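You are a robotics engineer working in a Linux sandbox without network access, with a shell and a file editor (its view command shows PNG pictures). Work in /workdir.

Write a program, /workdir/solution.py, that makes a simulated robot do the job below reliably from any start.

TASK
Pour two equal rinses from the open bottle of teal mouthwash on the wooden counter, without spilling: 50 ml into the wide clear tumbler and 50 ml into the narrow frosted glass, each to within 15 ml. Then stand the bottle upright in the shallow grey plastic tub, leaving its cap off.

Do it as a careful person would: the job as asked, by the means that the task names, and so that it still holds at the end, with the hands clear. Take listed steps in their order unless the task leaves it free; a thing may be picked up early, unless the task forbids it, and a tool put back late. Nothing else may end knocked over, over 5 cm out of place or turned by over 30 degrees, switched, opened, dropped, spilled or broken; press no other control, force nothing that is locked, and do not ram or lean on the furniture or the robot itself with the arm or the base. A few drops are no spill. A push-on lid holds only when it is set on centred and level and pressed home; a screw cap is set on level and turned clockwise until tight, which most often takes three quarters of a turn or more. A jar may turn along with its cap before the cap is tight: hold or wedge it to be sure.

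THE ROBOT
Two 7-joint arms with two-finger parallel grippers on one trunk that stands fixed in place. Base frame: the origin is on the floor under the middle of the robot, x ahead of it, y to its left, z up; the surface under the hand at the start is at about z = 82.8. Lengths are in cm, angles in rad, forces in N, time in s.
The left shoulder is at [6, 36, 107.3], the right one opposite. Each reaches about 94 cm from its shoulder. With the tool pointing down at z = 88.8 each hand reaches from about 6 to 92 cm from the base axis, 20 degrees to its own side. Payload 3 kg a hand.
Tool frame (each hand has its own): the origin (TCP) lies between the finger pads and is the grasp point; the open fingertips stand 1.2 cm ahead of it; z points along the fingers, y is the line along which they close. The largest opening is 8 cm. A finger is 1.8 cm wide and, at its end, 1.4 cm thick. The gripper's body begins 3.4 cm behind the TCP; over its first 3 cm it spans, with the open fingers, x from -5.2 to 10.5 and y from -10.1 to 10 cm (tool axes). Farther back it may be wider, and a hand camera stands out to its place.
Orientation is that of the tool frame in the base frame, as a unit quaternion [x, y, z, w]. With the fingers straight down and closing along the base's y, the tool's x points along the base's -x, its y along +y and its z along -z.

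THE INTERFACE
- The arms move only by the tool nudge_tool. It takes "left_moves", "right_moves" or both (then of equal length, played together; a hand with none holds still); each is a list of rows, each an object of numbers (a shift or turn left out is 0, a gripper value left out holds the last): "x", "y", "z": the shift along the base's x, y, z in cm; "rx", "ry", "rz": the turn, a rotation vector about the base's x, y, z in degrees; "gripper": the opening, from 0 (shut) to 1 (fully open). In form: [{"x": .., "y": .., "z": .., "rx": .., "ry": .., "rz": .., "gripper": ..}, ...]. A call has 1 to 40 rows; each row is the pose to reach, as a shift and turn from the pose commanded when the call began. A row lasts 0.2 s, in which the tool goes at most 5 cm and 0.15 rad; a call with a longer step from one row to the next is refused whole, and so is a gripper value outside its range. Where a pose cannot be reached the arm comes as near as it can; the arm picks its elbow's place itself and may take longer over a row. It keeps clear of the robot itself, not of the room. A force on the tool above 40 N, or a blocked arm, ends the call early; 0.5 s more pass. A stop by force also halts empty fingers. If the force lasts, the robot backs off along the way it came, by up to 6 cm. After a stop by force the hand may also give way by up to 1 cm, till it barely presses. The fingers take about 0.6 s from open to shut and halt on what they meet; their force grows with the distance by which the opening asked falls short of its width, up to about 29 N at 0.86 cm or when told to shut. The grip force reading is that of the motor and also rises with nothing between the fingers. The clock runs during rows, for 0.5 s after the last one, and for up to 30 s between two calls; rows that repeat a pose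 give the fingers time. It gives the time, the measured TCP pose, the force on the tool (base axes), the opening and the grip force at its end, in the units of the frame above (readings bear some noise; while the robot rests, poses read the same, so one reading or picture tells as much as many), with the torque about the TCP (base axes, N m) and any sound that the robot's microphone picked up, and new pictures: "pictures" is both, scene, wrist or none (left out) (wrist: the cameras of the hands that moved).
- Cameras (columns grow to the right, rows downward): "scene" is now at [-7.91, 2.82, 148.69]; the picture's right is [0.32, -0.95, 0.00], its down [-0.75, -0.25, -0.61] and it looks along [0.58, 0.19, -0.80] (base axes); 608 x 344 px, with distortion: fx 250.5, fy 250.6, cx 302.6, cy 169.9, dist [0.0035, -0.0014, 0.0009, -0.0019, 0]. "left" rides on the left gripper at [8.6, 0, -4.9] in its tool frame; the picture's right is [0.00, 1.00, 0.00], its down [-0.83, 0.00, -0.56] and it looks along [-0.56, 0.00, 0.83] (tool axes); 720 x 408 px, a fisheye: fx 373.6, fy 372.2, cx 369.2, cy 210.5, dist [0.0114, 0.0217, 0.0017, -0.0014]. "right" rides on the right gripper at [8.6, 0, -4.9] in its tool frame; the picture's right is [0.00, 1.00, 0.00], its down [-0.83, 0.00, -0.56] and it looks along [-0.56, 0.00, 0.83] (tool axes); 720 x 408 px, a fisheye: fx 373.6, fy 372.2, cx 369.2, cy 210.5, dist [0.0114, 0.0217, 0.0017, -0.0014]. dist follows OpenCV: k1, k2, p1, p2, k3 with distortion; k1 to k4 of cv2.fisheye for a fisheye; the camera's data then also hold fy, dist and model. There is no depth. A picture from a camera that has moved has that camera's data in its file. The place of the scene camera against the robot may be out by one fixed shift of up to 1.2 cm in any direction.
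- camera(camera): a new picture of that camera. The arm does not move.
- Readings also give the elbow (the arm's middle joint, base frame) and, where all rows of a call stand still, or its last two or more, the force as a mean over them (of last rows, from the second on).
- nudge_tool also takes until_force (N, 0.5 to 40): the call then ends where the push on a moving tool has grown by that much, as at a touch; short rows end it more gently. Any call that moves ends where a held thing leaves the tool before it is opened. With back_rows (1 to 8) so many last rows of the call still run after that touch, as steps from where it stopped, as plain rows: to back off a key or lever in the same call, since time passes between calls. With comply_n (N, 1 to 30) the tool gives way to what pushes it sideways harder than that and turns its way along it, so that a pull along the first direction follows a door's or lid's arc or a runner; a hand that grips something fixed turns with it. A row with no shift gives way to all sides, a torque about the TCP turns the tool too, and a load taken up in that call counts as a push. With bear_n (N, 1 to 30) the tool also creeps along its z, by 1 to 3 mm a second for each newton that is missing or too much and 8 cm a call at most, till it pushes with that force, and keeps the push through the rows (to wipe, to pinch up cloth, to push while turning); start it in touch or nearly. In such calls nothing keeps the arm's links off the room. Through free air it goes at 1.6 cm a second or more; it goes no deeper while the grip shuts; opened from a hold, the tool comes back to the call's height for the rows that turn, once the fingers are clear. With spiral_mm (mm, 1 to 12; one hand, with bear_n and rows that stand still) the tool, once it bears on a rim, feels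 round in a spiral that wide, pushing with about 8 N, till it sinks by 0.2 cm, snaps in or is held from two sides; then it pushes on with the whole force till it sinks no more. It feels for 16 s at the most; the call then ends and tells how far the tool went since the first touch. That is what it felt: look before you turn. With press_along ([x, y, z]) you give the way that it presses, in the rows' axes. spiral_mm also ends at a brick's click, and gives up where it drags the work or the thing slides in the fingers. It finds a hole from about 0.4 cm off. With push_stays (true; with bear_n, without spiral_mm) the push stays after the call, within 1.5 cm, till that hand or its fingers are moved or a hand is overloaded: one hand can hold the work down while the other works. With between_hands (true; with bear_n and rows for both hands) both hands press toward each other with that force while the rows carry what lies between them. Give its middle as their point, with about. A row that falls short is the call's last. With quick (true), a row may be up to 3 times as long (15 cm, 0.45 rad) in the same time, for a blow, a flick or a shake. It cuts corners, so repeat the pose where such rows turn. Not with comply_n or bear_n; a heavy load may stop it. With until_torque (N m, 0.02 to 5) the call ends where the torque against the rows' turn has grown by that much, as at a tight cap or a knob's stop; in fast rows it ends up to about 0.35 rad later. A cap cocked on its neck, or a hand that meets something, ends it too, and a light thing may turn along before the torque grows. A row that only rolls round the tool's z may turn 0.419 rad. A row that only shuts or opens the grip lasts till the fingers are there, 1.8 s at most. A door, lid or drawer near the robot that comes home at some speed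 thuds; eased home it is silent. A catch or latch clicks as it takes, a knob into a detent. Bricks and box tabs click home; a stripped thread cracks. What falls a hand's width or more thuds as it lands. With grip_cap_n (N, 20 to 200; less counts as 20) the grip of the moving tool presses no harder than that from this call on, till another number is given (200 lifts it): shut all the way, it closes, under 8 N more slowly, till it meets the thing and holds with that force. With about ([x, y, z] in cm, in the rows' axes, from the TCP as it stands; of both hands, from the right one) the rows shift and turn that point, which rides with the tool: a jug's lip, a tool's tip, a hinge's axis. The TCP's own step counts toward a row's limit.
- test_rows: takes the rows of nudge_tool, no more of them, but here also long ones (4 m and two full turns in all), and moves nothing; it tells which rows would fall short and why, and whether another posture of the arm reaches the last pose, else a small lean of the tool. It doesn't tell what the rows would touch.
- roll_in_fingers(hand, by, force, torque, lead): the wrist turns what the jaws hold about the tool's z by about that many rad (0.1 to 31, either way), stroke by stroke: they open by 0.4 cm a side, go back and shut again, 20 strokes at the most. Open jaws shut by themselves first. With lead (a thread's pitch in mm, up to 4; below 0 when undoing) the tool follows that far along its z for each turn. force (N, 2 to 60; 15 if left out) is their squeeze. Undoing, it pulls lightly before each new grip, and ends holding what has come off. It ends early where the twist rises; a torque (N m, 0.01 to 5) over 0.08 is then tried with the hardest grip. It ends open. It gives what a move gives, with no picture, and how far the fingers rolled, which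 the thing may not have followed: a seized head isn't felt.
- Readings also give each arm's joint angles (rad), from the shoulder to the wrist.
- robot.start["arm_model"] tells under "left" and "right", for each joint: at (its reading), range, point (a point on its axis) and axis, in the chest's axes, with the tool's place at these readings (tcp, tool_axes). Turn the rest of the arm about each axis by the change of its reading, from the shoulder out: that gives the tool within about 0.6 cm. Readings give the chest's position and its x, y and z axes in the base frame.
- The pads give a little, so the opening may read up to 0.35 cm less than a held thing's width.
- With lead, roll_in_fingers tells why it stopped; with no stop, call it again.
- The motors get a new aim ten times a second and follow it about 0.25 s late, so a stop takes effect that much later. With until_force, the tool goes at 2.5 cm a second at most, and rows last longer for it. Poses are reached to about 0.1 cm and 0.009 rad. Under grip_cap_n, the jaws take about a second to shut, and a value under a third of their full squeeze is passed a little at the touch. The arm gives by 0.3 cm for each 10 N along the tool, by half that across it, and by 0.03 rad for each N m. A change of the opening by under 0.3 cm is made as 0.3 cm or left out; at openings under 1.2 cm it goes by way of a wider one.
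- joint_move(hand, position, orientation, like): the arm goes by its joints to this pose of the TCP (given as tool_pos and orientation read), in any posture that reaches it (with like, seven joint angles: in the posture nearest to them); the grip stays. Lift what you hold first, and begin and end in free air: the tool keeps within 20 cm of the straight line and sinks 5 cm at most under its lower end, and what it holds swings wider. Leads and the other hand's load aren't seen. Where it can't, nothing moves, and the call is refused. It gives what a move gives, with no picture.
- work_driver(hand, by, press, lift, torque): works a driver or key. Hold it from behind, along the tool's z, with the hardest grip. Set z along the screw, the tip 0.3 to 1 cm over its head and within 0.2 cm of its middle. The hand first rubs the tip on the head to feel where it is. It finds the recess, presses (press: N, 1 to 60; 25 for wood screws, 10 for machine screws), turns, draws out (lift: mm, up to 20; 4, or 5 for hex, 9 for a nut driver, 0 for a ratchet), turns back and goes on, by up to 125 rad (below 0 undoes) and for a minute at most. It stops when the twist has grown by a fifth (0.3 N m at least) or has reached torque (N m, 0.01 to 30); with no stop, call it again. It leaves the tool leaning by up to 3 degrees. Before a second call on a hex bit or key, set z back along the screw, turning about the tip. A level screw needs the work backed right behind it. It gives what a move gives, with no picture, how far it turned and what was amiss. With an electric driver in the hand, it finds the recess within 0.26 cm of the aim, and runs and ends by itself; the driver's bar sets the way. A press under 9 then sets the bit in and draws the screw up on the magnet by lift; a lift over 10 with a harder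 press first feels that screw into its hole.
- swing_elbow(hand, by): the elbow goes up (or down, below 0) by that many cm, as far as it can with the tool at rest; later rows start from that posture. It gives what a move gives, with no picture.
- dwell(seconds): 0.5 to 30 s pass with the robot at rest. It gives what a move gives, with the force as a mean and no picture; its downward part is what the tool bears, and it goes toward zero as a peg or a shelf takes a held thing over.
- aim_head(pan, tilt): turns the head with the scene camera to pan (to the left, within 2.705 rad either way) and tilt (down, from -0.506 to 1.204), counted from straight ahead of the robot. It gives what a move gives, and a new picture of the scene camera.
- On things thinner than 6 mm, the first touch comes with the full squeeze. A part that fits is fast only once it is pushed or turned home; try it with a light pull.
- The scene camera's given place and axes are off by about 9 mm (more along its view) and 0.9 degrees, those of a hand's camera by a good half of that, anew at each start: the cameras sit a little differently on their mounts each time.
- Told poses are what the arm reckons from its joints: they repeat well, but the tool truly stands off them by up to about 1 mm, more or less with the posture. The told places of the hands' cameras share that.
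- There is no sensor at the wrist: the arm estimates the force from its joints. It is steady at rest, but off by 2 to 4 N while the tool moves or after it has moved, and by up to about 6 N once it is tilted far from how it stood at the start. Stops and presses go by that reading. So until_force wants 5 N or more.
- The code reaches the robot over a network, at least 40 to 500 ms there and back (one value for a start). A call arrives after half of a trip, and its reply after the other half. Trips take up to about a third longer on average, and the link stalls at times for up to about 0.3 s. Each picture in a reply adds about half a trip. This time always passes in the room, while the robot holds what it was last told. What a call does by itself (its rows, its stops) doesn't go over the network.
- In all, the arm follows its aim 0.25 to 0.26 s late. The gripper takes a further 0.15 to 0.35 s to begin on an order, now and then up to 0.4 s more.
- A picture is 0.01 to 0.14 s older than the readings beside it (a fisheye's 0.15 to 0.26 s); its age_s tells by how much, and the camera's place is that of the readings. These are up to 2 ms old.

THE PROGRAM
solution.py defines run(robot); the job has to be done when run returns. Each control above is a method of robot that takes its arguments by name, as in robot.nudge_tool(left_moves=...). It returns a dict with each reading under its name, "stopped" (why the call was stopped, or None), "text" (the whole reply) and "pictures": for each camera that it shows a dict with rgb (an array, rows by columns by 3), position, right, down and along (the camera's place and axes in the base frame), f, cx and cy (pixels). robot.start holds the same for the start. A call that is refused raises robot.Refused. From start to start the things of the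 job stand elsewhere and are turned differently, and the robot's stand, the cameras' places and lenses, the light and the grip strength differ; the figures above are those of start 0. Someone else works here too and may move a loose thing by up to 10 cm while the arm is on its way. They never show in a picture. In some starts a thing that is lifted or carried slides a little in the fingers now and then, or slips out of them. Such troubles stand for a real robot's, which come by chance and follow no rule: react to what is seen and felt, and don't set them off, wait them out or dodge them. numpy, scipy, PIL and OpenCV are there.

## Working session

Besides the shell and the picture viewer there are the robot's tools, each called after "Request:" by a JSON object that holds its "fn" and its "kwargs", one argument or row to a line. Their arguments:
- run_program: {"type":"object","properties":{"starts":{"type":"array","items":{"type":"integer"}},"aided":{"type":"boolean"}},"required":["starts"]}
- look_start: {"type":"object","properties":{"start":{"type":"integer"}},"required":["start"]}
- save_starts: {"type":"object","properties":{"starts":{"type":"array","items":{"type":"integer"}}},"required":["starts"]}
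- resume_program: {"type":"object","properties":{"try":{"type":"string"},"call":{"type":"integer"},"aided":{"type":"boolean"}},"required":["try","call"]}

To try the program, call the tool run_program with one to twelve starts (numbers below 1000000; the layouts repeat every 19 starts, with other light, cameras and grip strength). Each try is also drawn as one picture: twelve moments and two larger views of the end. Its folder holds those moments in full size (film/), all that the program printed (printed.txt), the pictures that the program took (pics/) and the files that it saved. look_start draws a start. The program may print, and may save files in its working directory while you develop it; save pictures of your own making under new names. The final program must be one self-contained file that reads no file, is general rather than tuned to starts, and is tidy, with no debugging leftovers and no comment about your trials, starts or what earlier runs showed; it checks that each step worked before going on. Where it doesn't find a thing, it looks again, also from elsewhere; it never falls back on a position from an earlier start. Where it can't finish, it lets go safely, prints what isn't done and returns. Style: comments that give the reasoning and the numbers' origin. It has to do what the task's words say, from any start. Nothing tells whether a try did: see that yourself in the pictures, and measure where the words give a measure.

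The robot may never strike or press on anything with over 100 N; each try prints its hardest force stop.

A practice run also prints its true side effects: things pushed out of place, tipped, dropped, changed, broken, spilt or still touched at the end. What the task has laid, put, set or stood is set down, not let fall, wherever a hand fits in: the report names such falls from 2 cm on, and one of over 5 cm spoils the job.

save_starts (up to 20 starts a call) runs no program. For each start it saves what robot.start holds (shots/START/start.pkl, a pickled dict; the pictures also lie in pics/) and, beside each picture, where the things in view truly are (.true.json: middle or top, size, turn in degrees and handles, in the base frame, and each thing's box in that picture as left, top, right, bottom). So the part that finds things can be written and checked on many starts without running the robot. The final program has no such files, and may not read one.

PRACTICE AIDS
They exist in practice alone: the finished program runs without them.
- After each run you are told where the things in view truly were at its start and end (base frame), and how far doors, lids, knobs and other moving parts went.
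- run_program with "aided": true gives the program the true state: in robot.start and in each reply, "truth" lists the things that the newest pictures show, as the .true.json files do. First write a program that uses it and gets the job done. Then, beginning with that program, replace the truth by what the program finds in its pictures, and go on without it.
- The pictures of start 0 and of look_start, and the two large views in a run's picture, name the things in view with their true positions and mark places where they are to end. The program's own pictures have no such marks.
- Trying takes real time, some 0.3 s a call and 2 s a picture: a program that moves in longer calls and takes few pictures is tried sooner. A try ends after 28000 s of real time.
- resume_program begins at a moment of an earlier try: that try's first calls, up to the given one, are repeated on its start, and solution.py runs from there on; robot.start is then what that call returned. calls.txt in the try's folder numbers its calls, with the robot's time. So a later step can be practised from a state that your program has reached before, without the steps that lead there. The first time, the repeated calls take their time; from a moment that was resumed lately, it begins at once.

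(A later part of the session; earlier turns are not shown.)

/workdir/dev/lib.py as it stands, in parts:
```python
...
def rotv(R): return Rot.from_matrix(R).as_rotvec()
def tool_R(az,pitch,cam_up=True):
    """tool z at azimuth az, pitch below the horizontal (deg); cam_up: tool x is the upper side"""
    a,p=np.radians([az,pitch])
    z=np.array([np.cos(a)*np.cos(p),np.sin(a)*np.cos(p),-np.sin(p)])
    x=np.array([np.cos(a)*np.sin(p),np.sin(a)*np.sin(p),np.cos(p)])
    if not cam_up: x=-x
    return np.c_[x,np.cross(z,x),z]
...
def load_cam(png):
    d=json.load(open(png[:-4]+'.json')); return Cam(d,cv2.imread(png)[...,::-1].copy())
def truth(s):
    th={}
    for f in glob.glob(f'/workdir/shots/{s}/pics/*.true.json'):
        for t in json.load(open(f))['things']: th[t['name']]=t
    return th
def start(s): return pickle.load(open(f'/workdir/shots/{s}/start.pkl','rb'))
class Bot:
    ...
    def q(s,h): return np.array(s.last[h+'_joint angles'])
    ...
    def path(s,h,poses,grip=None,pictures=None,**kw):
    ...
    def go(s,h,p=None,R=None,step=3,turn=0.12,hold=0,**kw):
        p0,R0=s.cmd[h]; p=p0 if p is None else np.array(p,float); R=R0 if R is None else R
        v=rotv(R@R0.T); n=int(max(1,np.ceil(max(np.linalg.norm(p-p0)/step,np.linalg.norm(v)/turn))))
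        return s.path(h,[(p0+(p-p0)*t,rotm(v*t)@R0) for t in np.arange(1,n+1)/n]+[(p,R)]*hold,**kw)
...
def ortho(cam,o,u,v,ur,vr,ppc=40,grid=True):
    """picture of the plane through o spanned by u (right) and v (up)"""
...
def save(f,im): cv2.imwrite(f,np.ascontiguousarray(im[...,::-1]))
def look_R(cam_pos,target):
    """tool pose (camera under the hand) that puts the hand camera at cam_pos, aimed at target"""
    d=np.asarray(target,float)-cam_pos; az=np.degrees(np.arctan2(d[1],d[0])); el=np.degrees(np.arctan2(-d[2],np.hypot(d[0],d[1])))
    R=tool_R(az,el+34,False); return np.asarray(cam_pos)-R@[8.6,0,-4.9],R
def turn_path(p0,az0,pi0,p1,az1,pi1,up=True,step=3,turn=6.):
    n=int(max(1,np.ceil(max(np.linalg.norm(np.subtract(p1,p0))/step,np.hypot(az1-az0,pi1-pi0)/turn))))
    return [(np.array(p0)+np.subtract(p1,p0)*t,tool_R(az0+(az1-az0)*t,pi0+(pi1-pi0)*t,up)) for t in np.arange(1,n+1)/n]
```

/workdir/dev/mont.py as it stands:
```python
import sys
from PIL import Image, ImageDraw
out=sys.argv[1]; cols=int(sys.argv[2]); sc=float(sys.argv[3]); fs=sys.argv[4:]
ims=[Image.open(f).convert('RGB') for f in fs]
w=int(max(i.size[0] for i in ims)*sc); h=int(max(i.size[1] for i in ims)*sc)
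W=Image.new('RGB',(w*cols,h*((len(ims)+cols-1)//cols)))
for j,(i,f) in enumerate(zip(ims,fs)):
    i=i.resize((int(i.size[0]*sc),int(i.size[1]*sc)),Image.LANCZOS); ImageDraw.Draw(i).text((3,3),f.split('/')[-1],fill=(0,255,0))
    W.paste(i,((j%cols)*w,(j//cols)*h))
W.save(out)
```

Request:
{"fn": "run_program", "kwargs": {
  "starts": [5],
  "aided": true
}}

```text
start 5: the program ran to its end; ended at 89 s after 52 calls; force stops 0; side effects: mouthwash is still touched; picture: runs/004_start5/film.png
truly, at the start (base frame, cm): mouthwash bottle middle [64.7, -32.6, 90.1], turned 13.0 degrees; rinsing cup middle [56.8, 1.0, 87.4], turned 118.0 degrees; toothbrush glass middle [55.2, -9.2, 88.1], turned 25.0 degrees; drip tub middle [59.4, -18.0, 84.2], turned 89.0 degrees; soap dispenser pump middle [88.8, 17.0, 98.8], slid to -0.0 (shut 0.0, open 1.4); cleaning sponge middle [80.0, 14.0, 84.3]; ultraviolet box start button middle [76.3, 29.0, 86.1], slid to -0.0 (shut 0.0, open 0.3)
truly, at the end (base frame, cm): mouthwash bottle middle [55.3, 0.2, 102.1], turned 30.0 degrees; rinsing cup middle [57.4, 2.2, 87.4], turned 123.0 degrees; toothbrush glass middle [55.2, -9.2, 88.1], turned 25.0 degrees; drip tub middle [59.4, -18.0, 84.2], turned 89.0 degrees; ultraviolet box start button middle [76.3, 29.0, 86.1], slid to -0.0 (shut 0.0, open 0.3); cleaning sponge middle [80.0, 14.0, 84.3]; soap dispenser pump middle [88.8, 17.0, 98.8], slid to -0.0 (shut 0.0, open 1.4); soap dispenser middle [90.0, 17.0, 89.5], turned -90.0 degrees; ultraviolet box middle [81.6, 37.0, 85.3], turned -90.0 degrees; ultraviolet box lid middle [83.4, 37.0, 88.5], turned to -0.0 degrees (shut 0.0, open 100.0); basin plug middle [90.0, 7.0, 84.1], turned -90.0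 degrees; top vanity drawer middle [68.6, -7.0, 68.2], slid to 0.0 (shut 0.0, open 35.0); soap bar middle [92.0, -5.0, 84.1], turned -70.0 degrees
truly, parts that move: soap dispenser pump slides from 0 (shut) to 14 (open) mm: -0 at the start, -0 to -0 on the way, -0 at the end; ultraviolet box start button slides from 0 (shut) to 3 (open) mm: -0 at the start, -0 to -0 on the way, -0 at the end; top vanity drawer slides from 0 (shut) to 350 (open) mm: 0 at the start, 0 to 0 on the way, 0 at the end; ultraviolet box lid turns from 0 (shut) to 100 (open) degrees: -0 at the start, -0 to -0 on the way, -0 at the end
: 30.0, 'tilt': 72, 'foot_top_z': [90.6, 102.3]}]
69 57.5 [1.3, -0.3, -3.3] [-0.15, 0.14, -0.13] 4.06 [{'name': 'mouthwash bottle', 'centre': [49.7, -3.1, 96.2], 'size': [7.6, 4.2, 14.6], 'yaw': 31.0, 'tilt': 75, 'foot_top_z': [90.7, 101.7]}]
72 63.4 [1.3, -0.2, -4.1] [-0.27, 0.26, -0.2] 4.06 [{'name': 'mouthwash bottle', 'centre': [49.6, -3.2, 96.2], 'size': [7.6, 4.2, 14.6], 'yaw': 30.0, 'tilt': 79, 'foot_top_z': [91.0, 101.3]}]
75 70.0 [1.6, -1.3, -4.4] [-0.08, 0.4, -0.2] 4.06 [{'name': 'mouthwash bottle', 'centre': [49.5, -3.2, 96.2], 'size': [7.6, 4.2, 14.6], 'yaw': 32.0, 'tilt': 81, 'foot_top_z': [91.3, 101.0]}]
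78 75.9 [0.8, -0.5, -3.3] [-0.24, 0.08, -0.21] 4.03 [{'name': 'mouthwash bottle', 'centre': [49.5, -3.1, 96.3], 'size': [7.6, 4.2, 14.6], 'yaw': 30.0, 'tilt': 84, 'foot_top_z': [91.8, 100.7]}]
[{'name': 'mouthwash bottle', 'centre': [49.5, -3.1, 96.3], 'size': [7.6, 4.2, 14.6], 'yaw': 30.0, 'tilt': 84, 'foot_top_z': [91.8, 100.7]}, {'name': 'rinsing cup', 'centre': [57.4, 2.2, 87.4], 'size': [8.0, 7.8, 9.2], 'yaw': 123.0, 'tilt': 0, 'foot_top_z': [82.8, 92.0]}, {'name': 'toothbrush glass', 'centre': [55.2, -9.2, 88.1], 'size': [5.0, 5.0, 10.5], 'yaw': 25.0, 'tilt': 0, 'foot_top_z': [82.8, 93.3]}, {'name': 'drip tub', 'centre': [59.4, -18.0, 84.2], 'size': [8.0, 16.0, 2.8], 'yaw': 89.0, 'tilt': 0, 'foot_top_z': [82.8, 85.6]}, {'name': 'cleaning sponge', 'centre': [80.0, 14.0, 84.3], 'corners': [[83.9, 10.3, 84.3], [81.6, 19.1, 84.3], [76.1, 17.6, 84.3], [78.4, 8.9, 84.3]], 'top_z': 85.8}, {'name': 'soap dispenser', 'centre': [90.0, 17.0, 89.5], 'size': [6.8, 6.8, 13.4], 'yaw': -90.0, 'tilt': 0, 'foot_top_z': [82.8, 96.2]}, {'name': 'top vanity drawer', 'centre': [68.6, -7.0, 68.2], 'handles': [[48.8, -7.0, 73.8]], 'moves': 'slides', 'axis': [-1.0, 0.0, 0.0], 'now': 0.0, 'shut_open': [0.0, 35.0]}, {'name': 'ultraviolet box', 'centre': [81.6, 37.0, 85.3], 'size': [22.0, 13.8, 5.0], 'yaw': -90.0, 'tilt': 0, 'foot_top_z': [82.8, 87.8]}, {'name': 'ultraviolet box lid', 'centre': [83.4, 37.0, 88.5], 'handles': [[77.8, 37.0, 88.6]], 'moves': 'turns', 'axis': [0.0, 1.0, 0.0], 'pivot': [88.5, 37.0, 88.0], 'now': -0.0, 'shut_open': [0.0, 100.0]}, {'name': 'basin plug', 'centre': [90.0, 7.0, 84.1], 'size': [5.0, 5.0, 2.6], 'yaw': -90.0, 'tilt': 0, 'foot_top_z': [82.8, 85.4]}, {'name': 'soap bar', 'centre': [92.0, -5.0, 84.1], 'size': [7.8, 5.0, 2.6], 'yaw': -70.0, 'tilt': 0, 'foot_top_z':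 [82.8, 85.4]}]
[ 0.855  0.475 -0.278  1.616  0.15   1.648 -3.129]
```

```bash
cd /workdir && grep -v "^left_\|^chest\|^head" runs/004_start5/printed.txt | cut -c1-230 | head -50; ls runs/004_start5/pics | grep png | tr '\n' ' '
```

```text
[ 0.688 -0.442 -0.747  2.632 -0.524  0.093 -2.995]
[ 2.466 -0.442 -2.419  2.532  0.089 -0.496 -3.585]
time_s: 16.6
right_tool_pos: [63.03, -32.97, 90.79]
right_orientation: [0.917, 0.105, 0.381, -0.045]
right_force: [1.9, -1.0, 2.7]
right_mean force: [1.78, -0.87, 2.64]
right_wrist_torque: [0.14, 0.51, 0.09]
right_gripper_width: 4.09
right_grasp_force: 36.2
right_joint angles: [2.464, -0.442, -2.417, 2.534, 0.087, -0.496, -3.583]
right_elbow: [24.3, -43.68, 133.19]
right joints allow a turn about the tool's z of: [6.283, -0.349]
time_s: 20.0
right_tool_pos: [63.04, -33.02, 104.83]
right_orientation: [0.918, 0.105, 0.381, -0.044]
right_force: [2.7, -0.6, -0.7]
right_mean force: [2.6, -0.55, -0.47]
right_wrist_torque: [0.06, 0.68, -0.05]
right_gripper_width: 4.06
right_grasp_force: 36.7
right_joint angles: [1.377, -0.194, -1.405, 2.532, -0.344, -0.122, -3.112]
right_elbow: [13.09, -42.21, 138.6]
right joints allow a turn about the tool's z of: [6.283, -1.396]
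[ 1.768  0.353 -1.199  2.056  0.379  1.08  -3.29 ]
56 33.7 [0.7, -1.4, -3.6] [-0.03, 0.38, -0.02] 4.06 [{'name': 'mouthwash bottle', 'centre': [50.2, -2.8, 97.2], 'size': [7.6, 4.2, 14.6], 'yaw': 30.0, 'tilt': 63, 'foot_top_z': [90.5, 103.9]}]
60 40.0 [0.5, 0.2, -2.2] [-0.19, 0.08, -0.11] 4.06 [{'name': 'mouthwash bottle', 'centre': [50.0, -2.9, 96.9], 'size': [7.6, 4.2, 14.6], 'yaw': 30.0, 'tilt': 67, 'foot_top_z': [90.5, 103.2]}]
63 45.8 [1.3, -0.8, -2.3] [0.02, 0.13, -0.22] 4.06 [{'name': 'mouthwash bottle', 'centre': [49.9, -3.0, 96.6], 'size': [7.6, 4.2, 14.6], 'yaw': 31.0, 'tilt': 69, 'foot_top_z': [90.5, 102.8]}]
66 51.7 [1.4, -0.1, -2.4] [-0.1, 0.08, -0.02] 4.06 [{'name': 'mouthwash bottle', 'centre': [49.8, -3.0, 96.4], 'size': [7.6, 4.2, 14.6], 'yaw': 30.0, 'tilt': 72, 'foot_top_z': [90.6, 102.3]}]
69 57.5 [1.3, -0.3, -3.3] [-0.15, 0.14, -0.13] 4.06 [{'name': 'mouthwash bottle', 'centre': [49.7, -3.1, 96.2], 'size': [7.6, 4.2, 14.6], 'yaw': 31.0, 'tilt': 75, 'foot_top_z': [90.7, 101.7]}]
72 63.4 [1.3, -0.2, -4.1] [-0.27, 0.26, -0.2] 4.06 [{'name': 'mouthwash bottle', 'centre': [49.6, -3.2, 96.2], 'size': [7.6, 4.2, 14.6], 'yaw': 30.0, 'tilt': 79, 'foot_top_z': [91.0, 101.3]}]
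75 70.0 [1.6, -1.3, -4.4] [-0.08, 0.4, -0.2] 4.06 [{'name': 'mouthwash bottle', 'centre': [49.5, -3.2, 96.2], 'size': [7.6, 4.2, 14.6], 'yaw': 32.0, 'tilt': 81, 'foot_top_z': [91.3, 101.0]}]
78 75.9 [0.8, -0.5, -3.3] [-0.24, 0.08, -0.21] 4.03 [{'name': 'mouthwash bottle', 'centre': [49.5, -3.1, 96.3], 'size': [7.6, 4.2, 14.6], 'yaw': 30.0, 'tilt': 84, 'foot_top_z': [91.8, 100.7]}]
[{'name': 'mouthwash bottle', 'centre': [49.5, -3.1, 96.3], 'size': [7.6, 4.2, 14.6], 'yaw': 30.0, 'tilt': 84, 'foot_top_z': [91.8, 100.7]}, {'name': 'rinsing cup', 'centre': [57.4, 2.2, 87.4], 'size': [8.0, 7.8, 9.2], 'yaw': 123.
[ 0.855  0.475 -0.278  1.616  0.15   1.648 -3.129]
000_left.png 000_right.png 000_scene.png 004_right.png 006_right.png 009_left.png 011_right.png 014_right.png 015_left.png 017_left.png 021_left.png 022_right.png 022_scene.png 023_left.png 025_left.png 026_right.png 026_scene.png 027_left.png 029_left.png 030_right.png 030_scene.png 031_left.png 033_left.png 034_right.png 034_scene.png 035_left.png 037_left.png 038_right.png 038_scene.png 039_left.png 041_left.png 042_right.png 042_scene.png 043_left.png 045_left.png 046_right.png 046_scene.png 047_left.png 049_left.png 050_right.png 050_scene.png 051_left.png 053_left.png 056_left.png 057_right.png 
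```

```bash
cd /workdir/runs/004_start5/pics; python3 - <<'EOF'
from PIL import Image
import os
os.makedirs('/tmp/r',exist_ok=True)
for f in '004_right 006_right 009_left 011_right 015_left 021_left 023_left 025_left 029_left 037_left 045_left 053_left 034_right 056_left 057_right'.split():
    Image.open(f+'.png').rotate(180).save('/tmp/r/'+f+'.png')
EOF
cd /tmp/r; python3 /workdir/dev/mont.py /tmp/a.png 3 0.8 004_right.png 006_right.png 009_left.png 011_right.png 015_left.png 021_left.png 023_left.png 025_left.png 029_left.png 037_left.png 045_left.png 053_left.png 034_right.png 056_left.png 057_right.png
```

```text
(no output)
```

View /tmp/a.png

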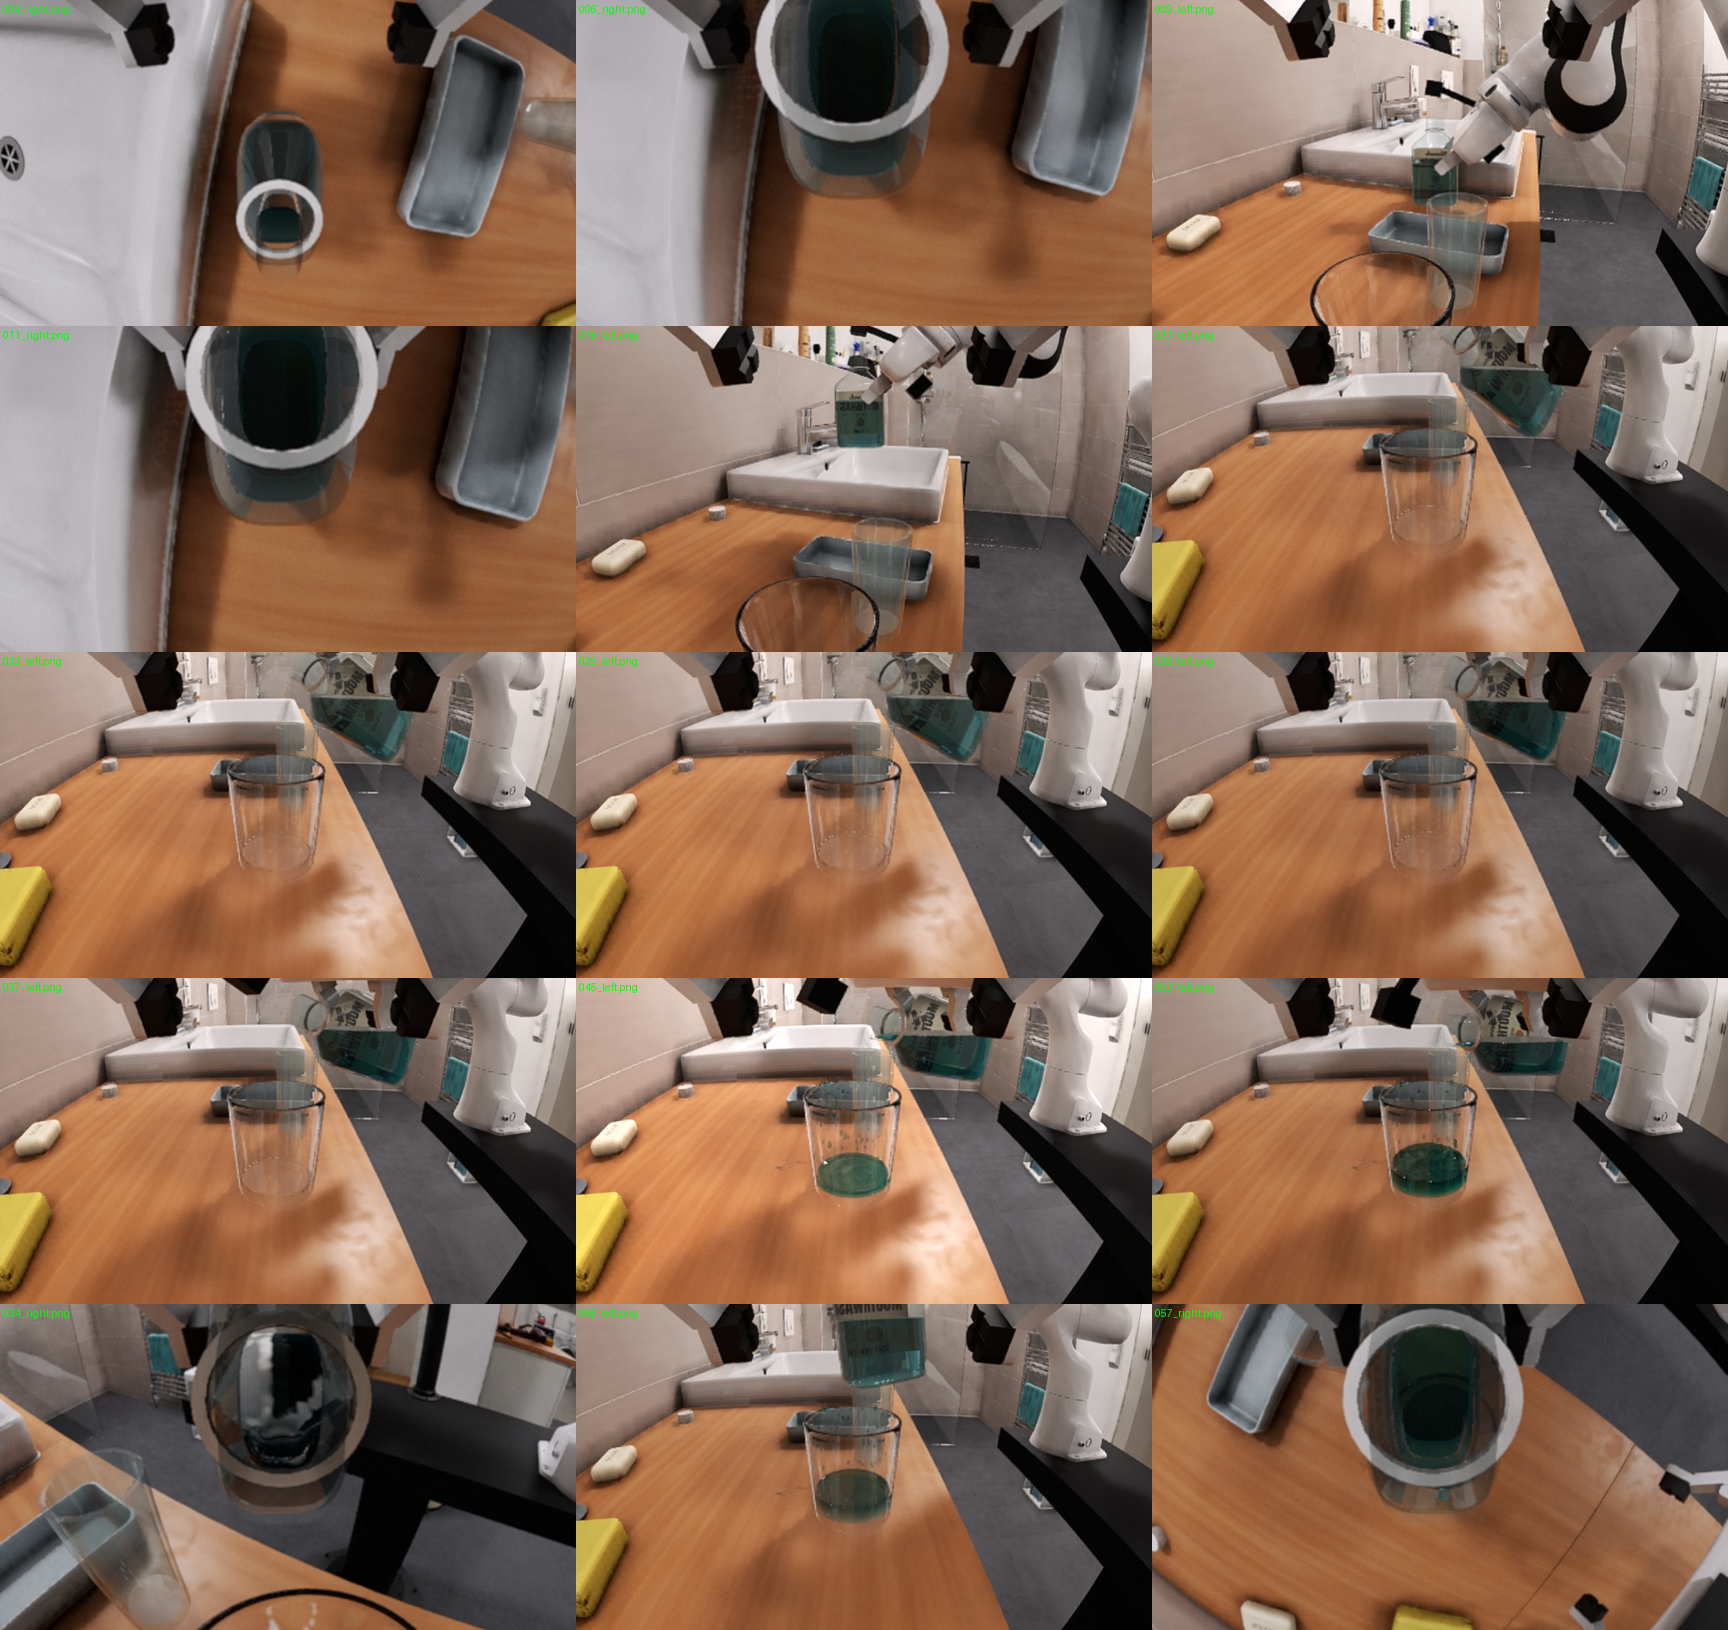

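```bash
cd /workdir/dev && python3 -c "
from lib import *
d='/workdir/runs/004_start5/pics/'
ims=[ortho(load_cam(d+f+'_left.png'),[57.4,2.2,82.8],[-1,0,0],[0,0,1],(-8,7),(-3,18),28,grid=False) for f in '037 039 041 043 045 047 049 053'.split()]
save('/tmp/a.png',np.vstack([np.hstack(ims[:4]),np.hstack(ims[4:])]))
"
```

```text
(no output)
```

View /tmp/a.png

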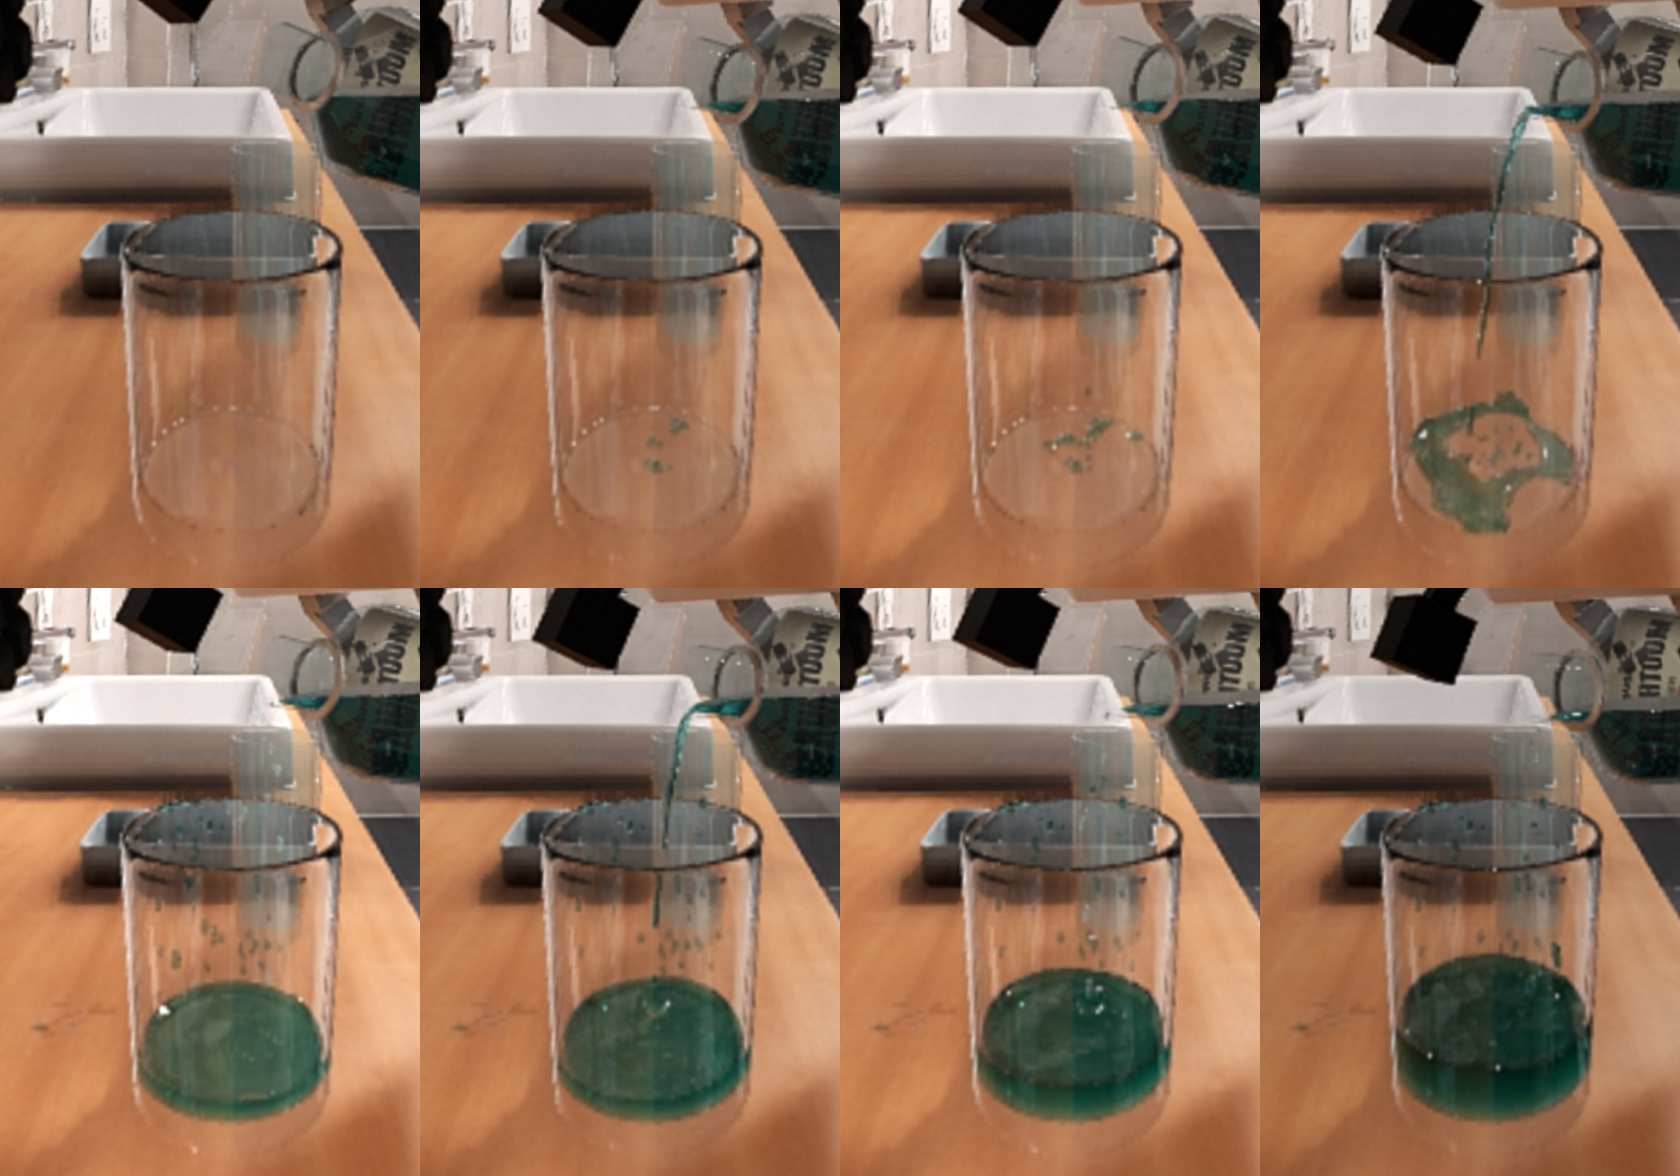

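```bash
cd /workdir
cd dev && python3 -c "
from lib import *
ims=[]
for s in (0,3):
  for c in ('right','left'):
    ims.append(ortho(load_cam(f'/workdir/shots/{s}/pics/000_{c}.png'),[0,0,82.8],[0,-1,0],[1,0,0],(-50,70),(35,110),7,grid=False))
    im=ims[-1]
    for x in range(40,110,10): cv2.line(im,(0,(110-x)*7),(840,(110-x)*7),(0,255,0),1); cv2.putText(im,str(x),(0,(110-x)*7),0,0.4,(0,0,255))
    for y in range(-60,50,10): cv2.line(im,((50-y)*7,0),((50-y)*7,600),(0,255,0),1); cv2.putText(im,str(y),((50-y)*7,12),0,0.4,(0,0,255))
save('/tmp/a.png',np.vstack([np.hstack(ims[:2][::-1]),np.hstack(ims[2:][::-1])]))
for s in range(19):
    t=truth(s); st=start(s); o=[]
    for c in ('left','right'):
        p=st['pictures'][c]; R=Rot.from_quat(st[c+'_orientation']).as_matrix()
        o.append((np.round(R.T@(p['position']-st[c+'_tool_pos']),1).tolist(),np.round(R.T@p['along'],2).tolist(),p['f']))
    print(s,[t[n]['centre'][:2] for n in ('soap dispenser pump','ultraviolet box start button') if n in t],o)
"
```

```text
0 [] [([8.5, -0.0, -4.8], [-0.56, 0.0, 0.83], 373.6), ([8.6, 0.0, -4.9], [-0.56, -0.0, 0.83], 373.6)]
1 [[88.8, 22.0], [76.3, 34.0]] [([8.7, 0.0, -4.8], [-0.56, 0.0, 0.83], 373.6), ([8.6, 0.0, -4.9], [-0.56, 0.0, 0.83], 373.6)]
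2 [[81.3, 39.0]] [([8.6, 0.1, -4.8], [-0.56, 0.0, 0.83], 373.6), ([8.6, 0.0, -4.9], [-0.56, 0.0, 0.83], 373.6)]
3 [[88.8, 22.0]] [([8.6, 0.1, -4.8], [-0.56, 0.0, 0.83], 373.6), ([8.6, 0.0, -4.9], [-0.56, 0.0, 0.83], 373.6)]
4 [[83.8, 17.0]] [([8.6, 0.0, -4.8], [-0.56, 0.0, 0.83], 373.6), ([8.6, -0.0, -4.9], [-0.56, 0.0, 0.83], 373.6)]
5 [[88.8, 17.0], [76.3, 29.0]] [([8.5, -0.1, -4.8], [-0.56, 0.0, 0.83], 373.6), ([8.6, 0.0, -4.9], [-0.56, -0.0, 0.83], 373.6)]
6 [] [([8.7, 0.0, -4.8], [-0.56, 0.0, 0.83], 373.6), ([8.6, 0.0, -4.9], [-0.56, 0.0, 0.83], 373.6)]
7 [[88.8, 27.0], [76.3, 39.0]] [([8.5, -0.0, -4.8], [-0.56, 0.0, 0.83], 373.6), ([8.6, -0.0, -4.9], [-0.56, -0.0, 0.83], 373.6)]
8 [[88.8, 17.0], [76.3, 29.0]] [([8.5, 0.0, -4.8], [-0.56, 0.0, 0.83], 373.6), ([8.6, -0.0, -4.9], [-0.56, 0.0, 0.83], 373.6)]
9 [[88.8, 22.0], [76.3, 34.0]] [([8.7, -0.0, -4.8], [-0.56, -0.0, 0.83], 373.6), ([8.6, -0.0, -4.9], [-0.56, -0.0, 0.83], 373.6)]
10 [] [([8.6, 0.0, -4.8], [-0.56, -0.0, 0.83], 373.6), ([8.6, 0.0, -4.9], [-0.56, -0.0, 0.83], 373.6)]
11 [[83.8, 17.0], [71.3, 29.0]] [([8.6, 0.1, -4.8], [-0.56, 0.0, 0.83], 373.6), ([8.6, 0.0, -4.9], [-0.56, 0.0, 0.83], 373.6)]
12 [] [([8.5, -0.1, -4.8], [-0.56, -0.0, 0.83], 373.6), ([8.6, 0.0, -4.9], [-0.56, -0.0, 0.83], 373.6)]
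13 [[83.8, 27.0], [71.3, 39.0]] [([8.7, -0.0, -4.8], [-0.56, -0.0, 0.83], 373.6), ([8.6, 0.0, -4.9], [-0.56, -0.0, 0.83], 373.6)]
14 [] [([8.7, 0.1, -4.8], [-0.56, -0.0, 0.83], 373.6), ([8.6, 0.0, -4.9], [-0.56, -0.0, 0.83], 373.6)]
15 [] [([8.6, -0.1, -4.8], [-0.56, 0.0, 0.83], 373.6), ([8.6, -0.0, -4.9], [-0.56, 0.0, 0.83], 373.6)]
16 [[83.8, 27.0], [71.3, 39.0]] [([8.5, 0.0, -4.8], [-0.56, -0.0, 0.83], 373.6), ([8.6, 0.0, -4.9], [-0.56, -0.0, 0.83], 373.6)]
17 [[93.8, 17.0]] [([8.6, -0.1, -4.8], [-0.56, -0.0, 0.83], 373.6), ([8.6, -0.1, -4.9], [-0.56, -0.0, 0.83], 373.6)]
18 [[88.8, 17.0], [76.3, 29.0]] [([8.7, -0.0, -4.8], [-0.56, 0.0, 0.83], 373.6), ([8.6, 0.0, -4.9], [-0.56, 0.0, 0.83], 373.6)]
```

View /tmp/a.png

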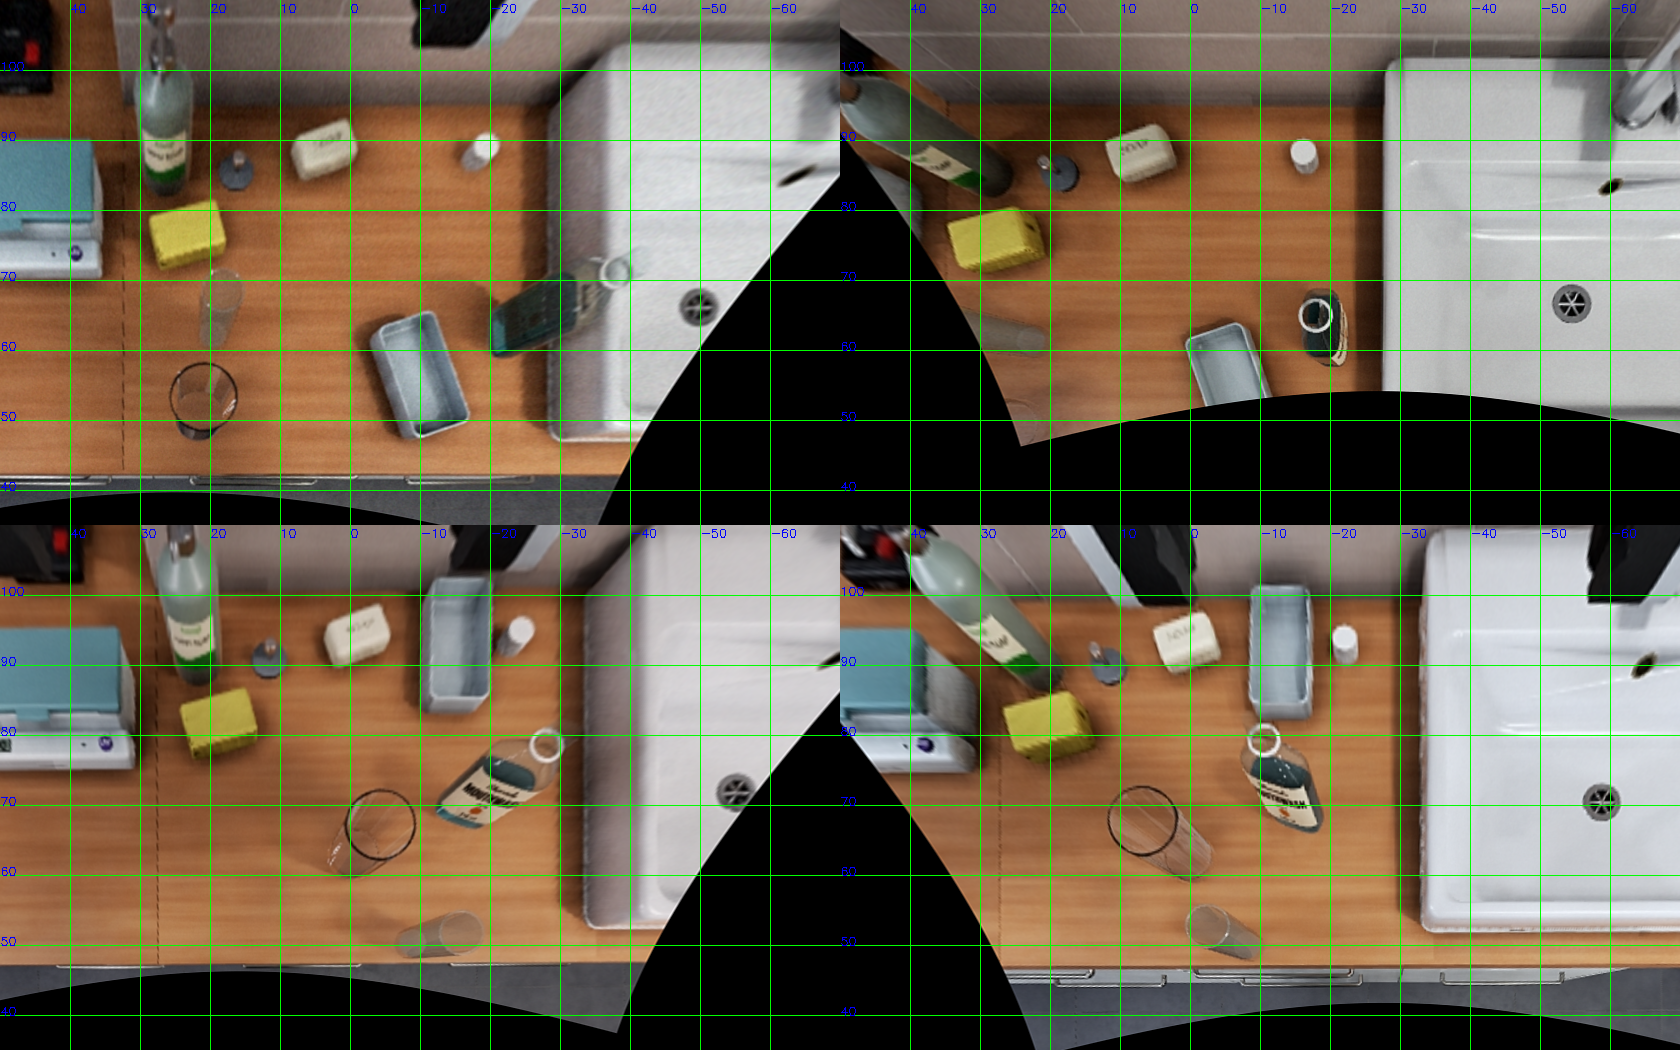

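```bash
cd /workdir
cat > solution.py <<'EOF'
import sys, os, time
sys.path.insert(0,'/workdir/dev')
from lib import *
def run(robot):
    b=Bot(robot)
    def test(h,poses):
        p0,R0=b.cmd[h]
        rows=[dict(zip(('x','y','z','rx','ry','rz'),map(float,np.r_[p-p0,np.degrees(rotv(R@R0.T))]))) for p,R in poses]
        t=time.time()
        try: r=robot.test_rows(**{h+'_moves':rows})
        except robot.Refused as e: print('refused',e); return
        print(round(time.time()-t,2),{k:v for k,v in r.items()})
    P=np.array
    test('right',[(P([60,-20,110.]),tool_R(-120,80)),(P([60,-20,110.]),tool_R(-50,70)),(P([60,-20,110.]),tool_R(0,60)),(P([60,-20,91.]),tool_R(0,45))])
    test('right',[(P([60,-20,110.]),tool_R(130,80)),(P([60,-20,110.]),tool_R(80,70)),(P([60,-20,110.]),tool_R(40,60)),(P([60,-20,91.]),tool_R(40,45))])
    test('right',[(P([60,-20,110.]),tool_R(180,80)),(P([85,20,95.]),tool_R(180,80))])
    test('right',[(P([60,-20,110.]),tool_R(-120,80)),(P([60,-20,110.]),tool_R(-50,70)),(P([50,-30,110.]),tool_R(0,60)),(P([45,-35,91.]),tool_R(0,45))])
    b.go('left',[45,45,125])
    c=(b.cmd['right'][0],-180,90)
    for p,az,pi in [([55,-15,112],-180,70),([55,-15,102],-180,45),([55,-15,112],-135,70),([55,-15,102],-135,45),([55,-15,102],-90,45),([55,-15,102],-45,45),([55,-15,102],0,45),([55,-15,102],30,45),([55,-15,105],30,140),([55,-15,105],-30,140),([55,-15,105],-90,140),([55,-15,105],-150,140),([55,-15,105],-210,140),([55,-15,105],-260,140),([55,-15,105],-260,90),([55,-15,102],-260,45),([55,-15,102],-285,45),([55,-15,102],-220,45)]:
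        b.path('right',turn_path(*c,p,az,pi)); c=(p,az,pi)
        print(p,az,pi,b.q('right'),b.last['right_elbow'],b.last['time_s'])
EOF
```

```text
(no output)
```

Request:
{"fn": "run_program", "kwargs": {
  "starts": [2]
}}

```text
start 2: the program ran to its end; ended at 47 s after 23 calls; force stops 0; side effects: none; picture: runs/005_start2/film.png
truly, at the start (base frame, cm): mouthwash bottle middle [79.9, -16.7, 90.1], turned 21.0 degrees; rinsing cup middle [55.3, 25.6, 87.4], turned 172.0 degrees; toothbrush glass middle [76.4, 22.5, 88.1], turned -135.0 degrees; drip tub middle [71.0, 11.9, 84.2], turned -77.0 degrees; ultraviolet box start button middle [81.3, 39.0, 86.1], slid to -0.0 (shut 0.0, open 0.3)
truly, at the end (base frame, cm): mouthwash bottle middle [79.9, -16.7, 90.1], turned 21.0 degrees; rinsing cup middle [55.3, 25.6, 87.4], turned 172.0 degrees; toothbrush glass middle [76.4, 22.5, 88.1], turned -135.0 degrees; drip tub middle [71.0, 11.9, 84.2], turned -77.0 degrees; top vanity drawer middle [73.6, 3.0, 68.2], slid to 0.0 (shut 0.0, open 35.0)
truly, parts that move: ultraviolet box start button slides from 0 (shut) to 3 (open) mm: -0 at the start, -0 to -0 on the way, -0 at the end; top vanity drawer slides from 0 (shut) to 350 (open) mm: 0 at the start, 0 to 0 on the way, 0 at the end
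re of the arm reaches the last pose)', 'pictures': {}}
[55, -15, 112] -180 70 [0.337 0.134 0.019 1.731 0.122 1.604 0.337] [17.6, -31.79, 137.49] 4.0
[55, -15, 102] -180 45 [0.29  0.494 0.024 1.511 0.225 1.89  0.304] [27.31, -29.49, 131.19] 5.6
[55, -15, 112] -135 70 [ 0.342  0.133  0.115  1.733 -0.126  1.606 -0.314] [17.31, -31.0, 137.49] 8.1
[55, -15, 102] -135 45 [ 0.407  0.503  0.112  1.499 -0.25   1.908 -0.248] [26.21, -26.31, 130.99] 9.7
[55, -15, 102] -90 45 [ 0.44   0.278  0.206  1.88  -0.654  1.552 -0.714] [20.21, -27.51, 135.49] 11.8
[55, -15, 102] -45 45 [ 3.860e-01 -2.000e-03  2.110e-01  2.302e+00 -1.007e+00  9.620e-01
 -1.101e+00] [12.82, -31.41, 138.89] 14.0
[55, -15, 102] 0 45 [ 0.265 -0.105  0.07   2.477 -1.525  0.23  -1.374] [10.61, -34.2, 139.61] 16.2
[55, -15, 102] 30 45 [ 1.761 -0.469 -1.531  2.442 -1.803  0.143 -1.864] [16.7, -48.18, 135.6] 19.6
[55, -15, 105] 30 140 [ 2.855 -0.955 -1.943  1.253 -0.572  2.299 -2.751] [34.61, -36.4, 123.09] 23.6
[55, -15, 105] -30 140 [ 2.368e+00 -7.910e-01 -1.885e+00  1.698e+00  2.000e-03  1.649e+00
 -2.047e+00] [28.79, -47.29, 127.72] 26.1
[55, -15, 105] -90 140 [ 1.7   -0.49  -1.415  2.354  0.564  0.703 -1.733] [15.9, -48.59, 135.8] 28.7
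[55, -15, 105] -150 140 [ 1.855 -0.414 -1.204  2.569  1.052 -0.419 -1.223] [16.21, -43.39, 137.41] 31.4
short 0.1367479433117692 0.09352223244031269 [ 1.758  0.648 -1.272  1.922  2.859 -0.574 -1.803]
[55, -15, 105] -210 140 [ 1.758  0.648 -1.272  1.922  2.859 -0.574 -1.803] [9.81, -13.91, 131.0] 34.1
short 0.2690724809414761 0.9586679057058087 [ 1.759  0.654 -1.274  1.925  2.859 -0.571 -1.792]
[55, -15, 105] -260 140 [ 1.759  0.654 -1.274  1.925  2.859 -0.571 -1.792] [9.79, -13.8, 130.89] 34.9
short 0.1933907960581347 0.9802557099925402 [ 1.21   0.056 -0.73   2.068  2.876 -0.36  -1.737]
[55, -15, 105] -260 90 [ 1.21   0.056 -0.73   2.068  2.876 -0.36  -1.737] [13.89, -30.51, 138.48] 37.2
short 0.22825424421026877 0.9791839696289393 [-1.241  0.7    1.681  2.299  2.419 -0.042 -1.307]
[55, -15, 102] -260 45 [-1.241  0.7    1.681  2.299  2.419 -0.042 -1.307] [20.1, -51.89, 132.09] 42.0
short 0.2858321185591281 0.9769971488593525 [-2.271  0.093  2.688  2.398  2.854  0.229 -1.028]
[55, -15, 102] -285 45 [-2.271  0.093  2.688  2.398  2.854  0.229 -1.028] [11.59, -34.9, 139.51] 43.8
short 0.1951922129594321 0.9847215178506952 [-2.143 -0.122  2.239  2.271  1.278  1.265 -0.382]
[55, -15, 102] -220 45 [-2.143 -0.122  2.239  2.271  1.278  1.265 -0.382] [16.3, -32.0, 137.99] 46.6
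```

```bash
cd /workdir && cat $(ls -d runs/* | tail -1)/printed.txt | cut -c1-900 | head -12
```

```text
2.88 {'stopped': None, 'text': 'right hand would fall short: row 3, 4 (row 3: joint 7 at its end (1 is at the shoulder); short by 0.0 cm and 0.489 rad; another posture of the arm reaches the last pose)', 'right hand would fall short': 'row 3, 4 (row 3: joint 7 at its end (1 is at the shoulder); short by 0.0 cm and 0.489 rad; another posture of the arm reaches the last pose)', 'pictures': {}}
0.49 {'stopped': None, 'text': 'every row is in reach', 'every row is in reach': '', 'pictures': {}}
1.38 {'stopped': None, 'text': 'right hand would fall short: row 2 (row 2: the arm is stretched; short by 24.9 cm and 0.0 rad; no clear posture reaches the last pose from here)', 'right hand would fall short': 'row 2 (row 2: the arm is stretched; short by 24.9 cm and 0.0 rad; no clear posture reaches the last pose from here)', 'pictures': {}}
3.39 {'stopped': None, 'text': 'right hand would fall short: row 3, 4 (row 3: joint 7 at its end (1 is at the shoulder); short by 0.8 cm and 0.279 rad; another posture of the arm reaches the last pose)', 'right hand would fall short': 'row 3, 4 (row 3: joint 7 at its end (1 is at the shoulder); short by 0.8 cm and 0.279 rad; another posture of the arm reaches the last pose)', 'pictures': {}}
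[55, -15, 112] -180 70 [0.337 0.134 0.019 1.731 0.122 1.604 0.337] [17.6, -31.79, 137.49] 4.0
[55, -15, 102] -180 45 [0.29  0.494 0.024 1.511 0.225 1.89  0.304] [27.31, -29.49, 131.19] 5.6
[55, -15, 112] -135 70 [ 0.342  0.133  0.115  1.733 -0.126  1.606 -0.314] [17.31, -31.0, 137.49] 8.1
[55, -15, 102] -135 45 [ 0.407  0.503  0.112  1.499 -0.25   1.908 -0.248] [26.21, -26.31, 130.99] 9.7
[55, -15, 102] -90 45 [ 0.44   0.278  0.206  1.88  -0.654  1.552 -0.714] [20.21, -27.51, 135.49] 11.8
[55, -15, 102] -45 45 [ 3.860e-01 -2.000e-03  2.110e-01  2.302e+00 -1.007e+00  9.620e-01
 -1.101e+00] [12.82, -31.41, 138.89] 14.0
[55, -15, 102] 0 45 [ 0.265 -0.105  0.07   2.477 -1.525  0.23  -1.374] [10.61, -34.2, 139.61] 16.2
```

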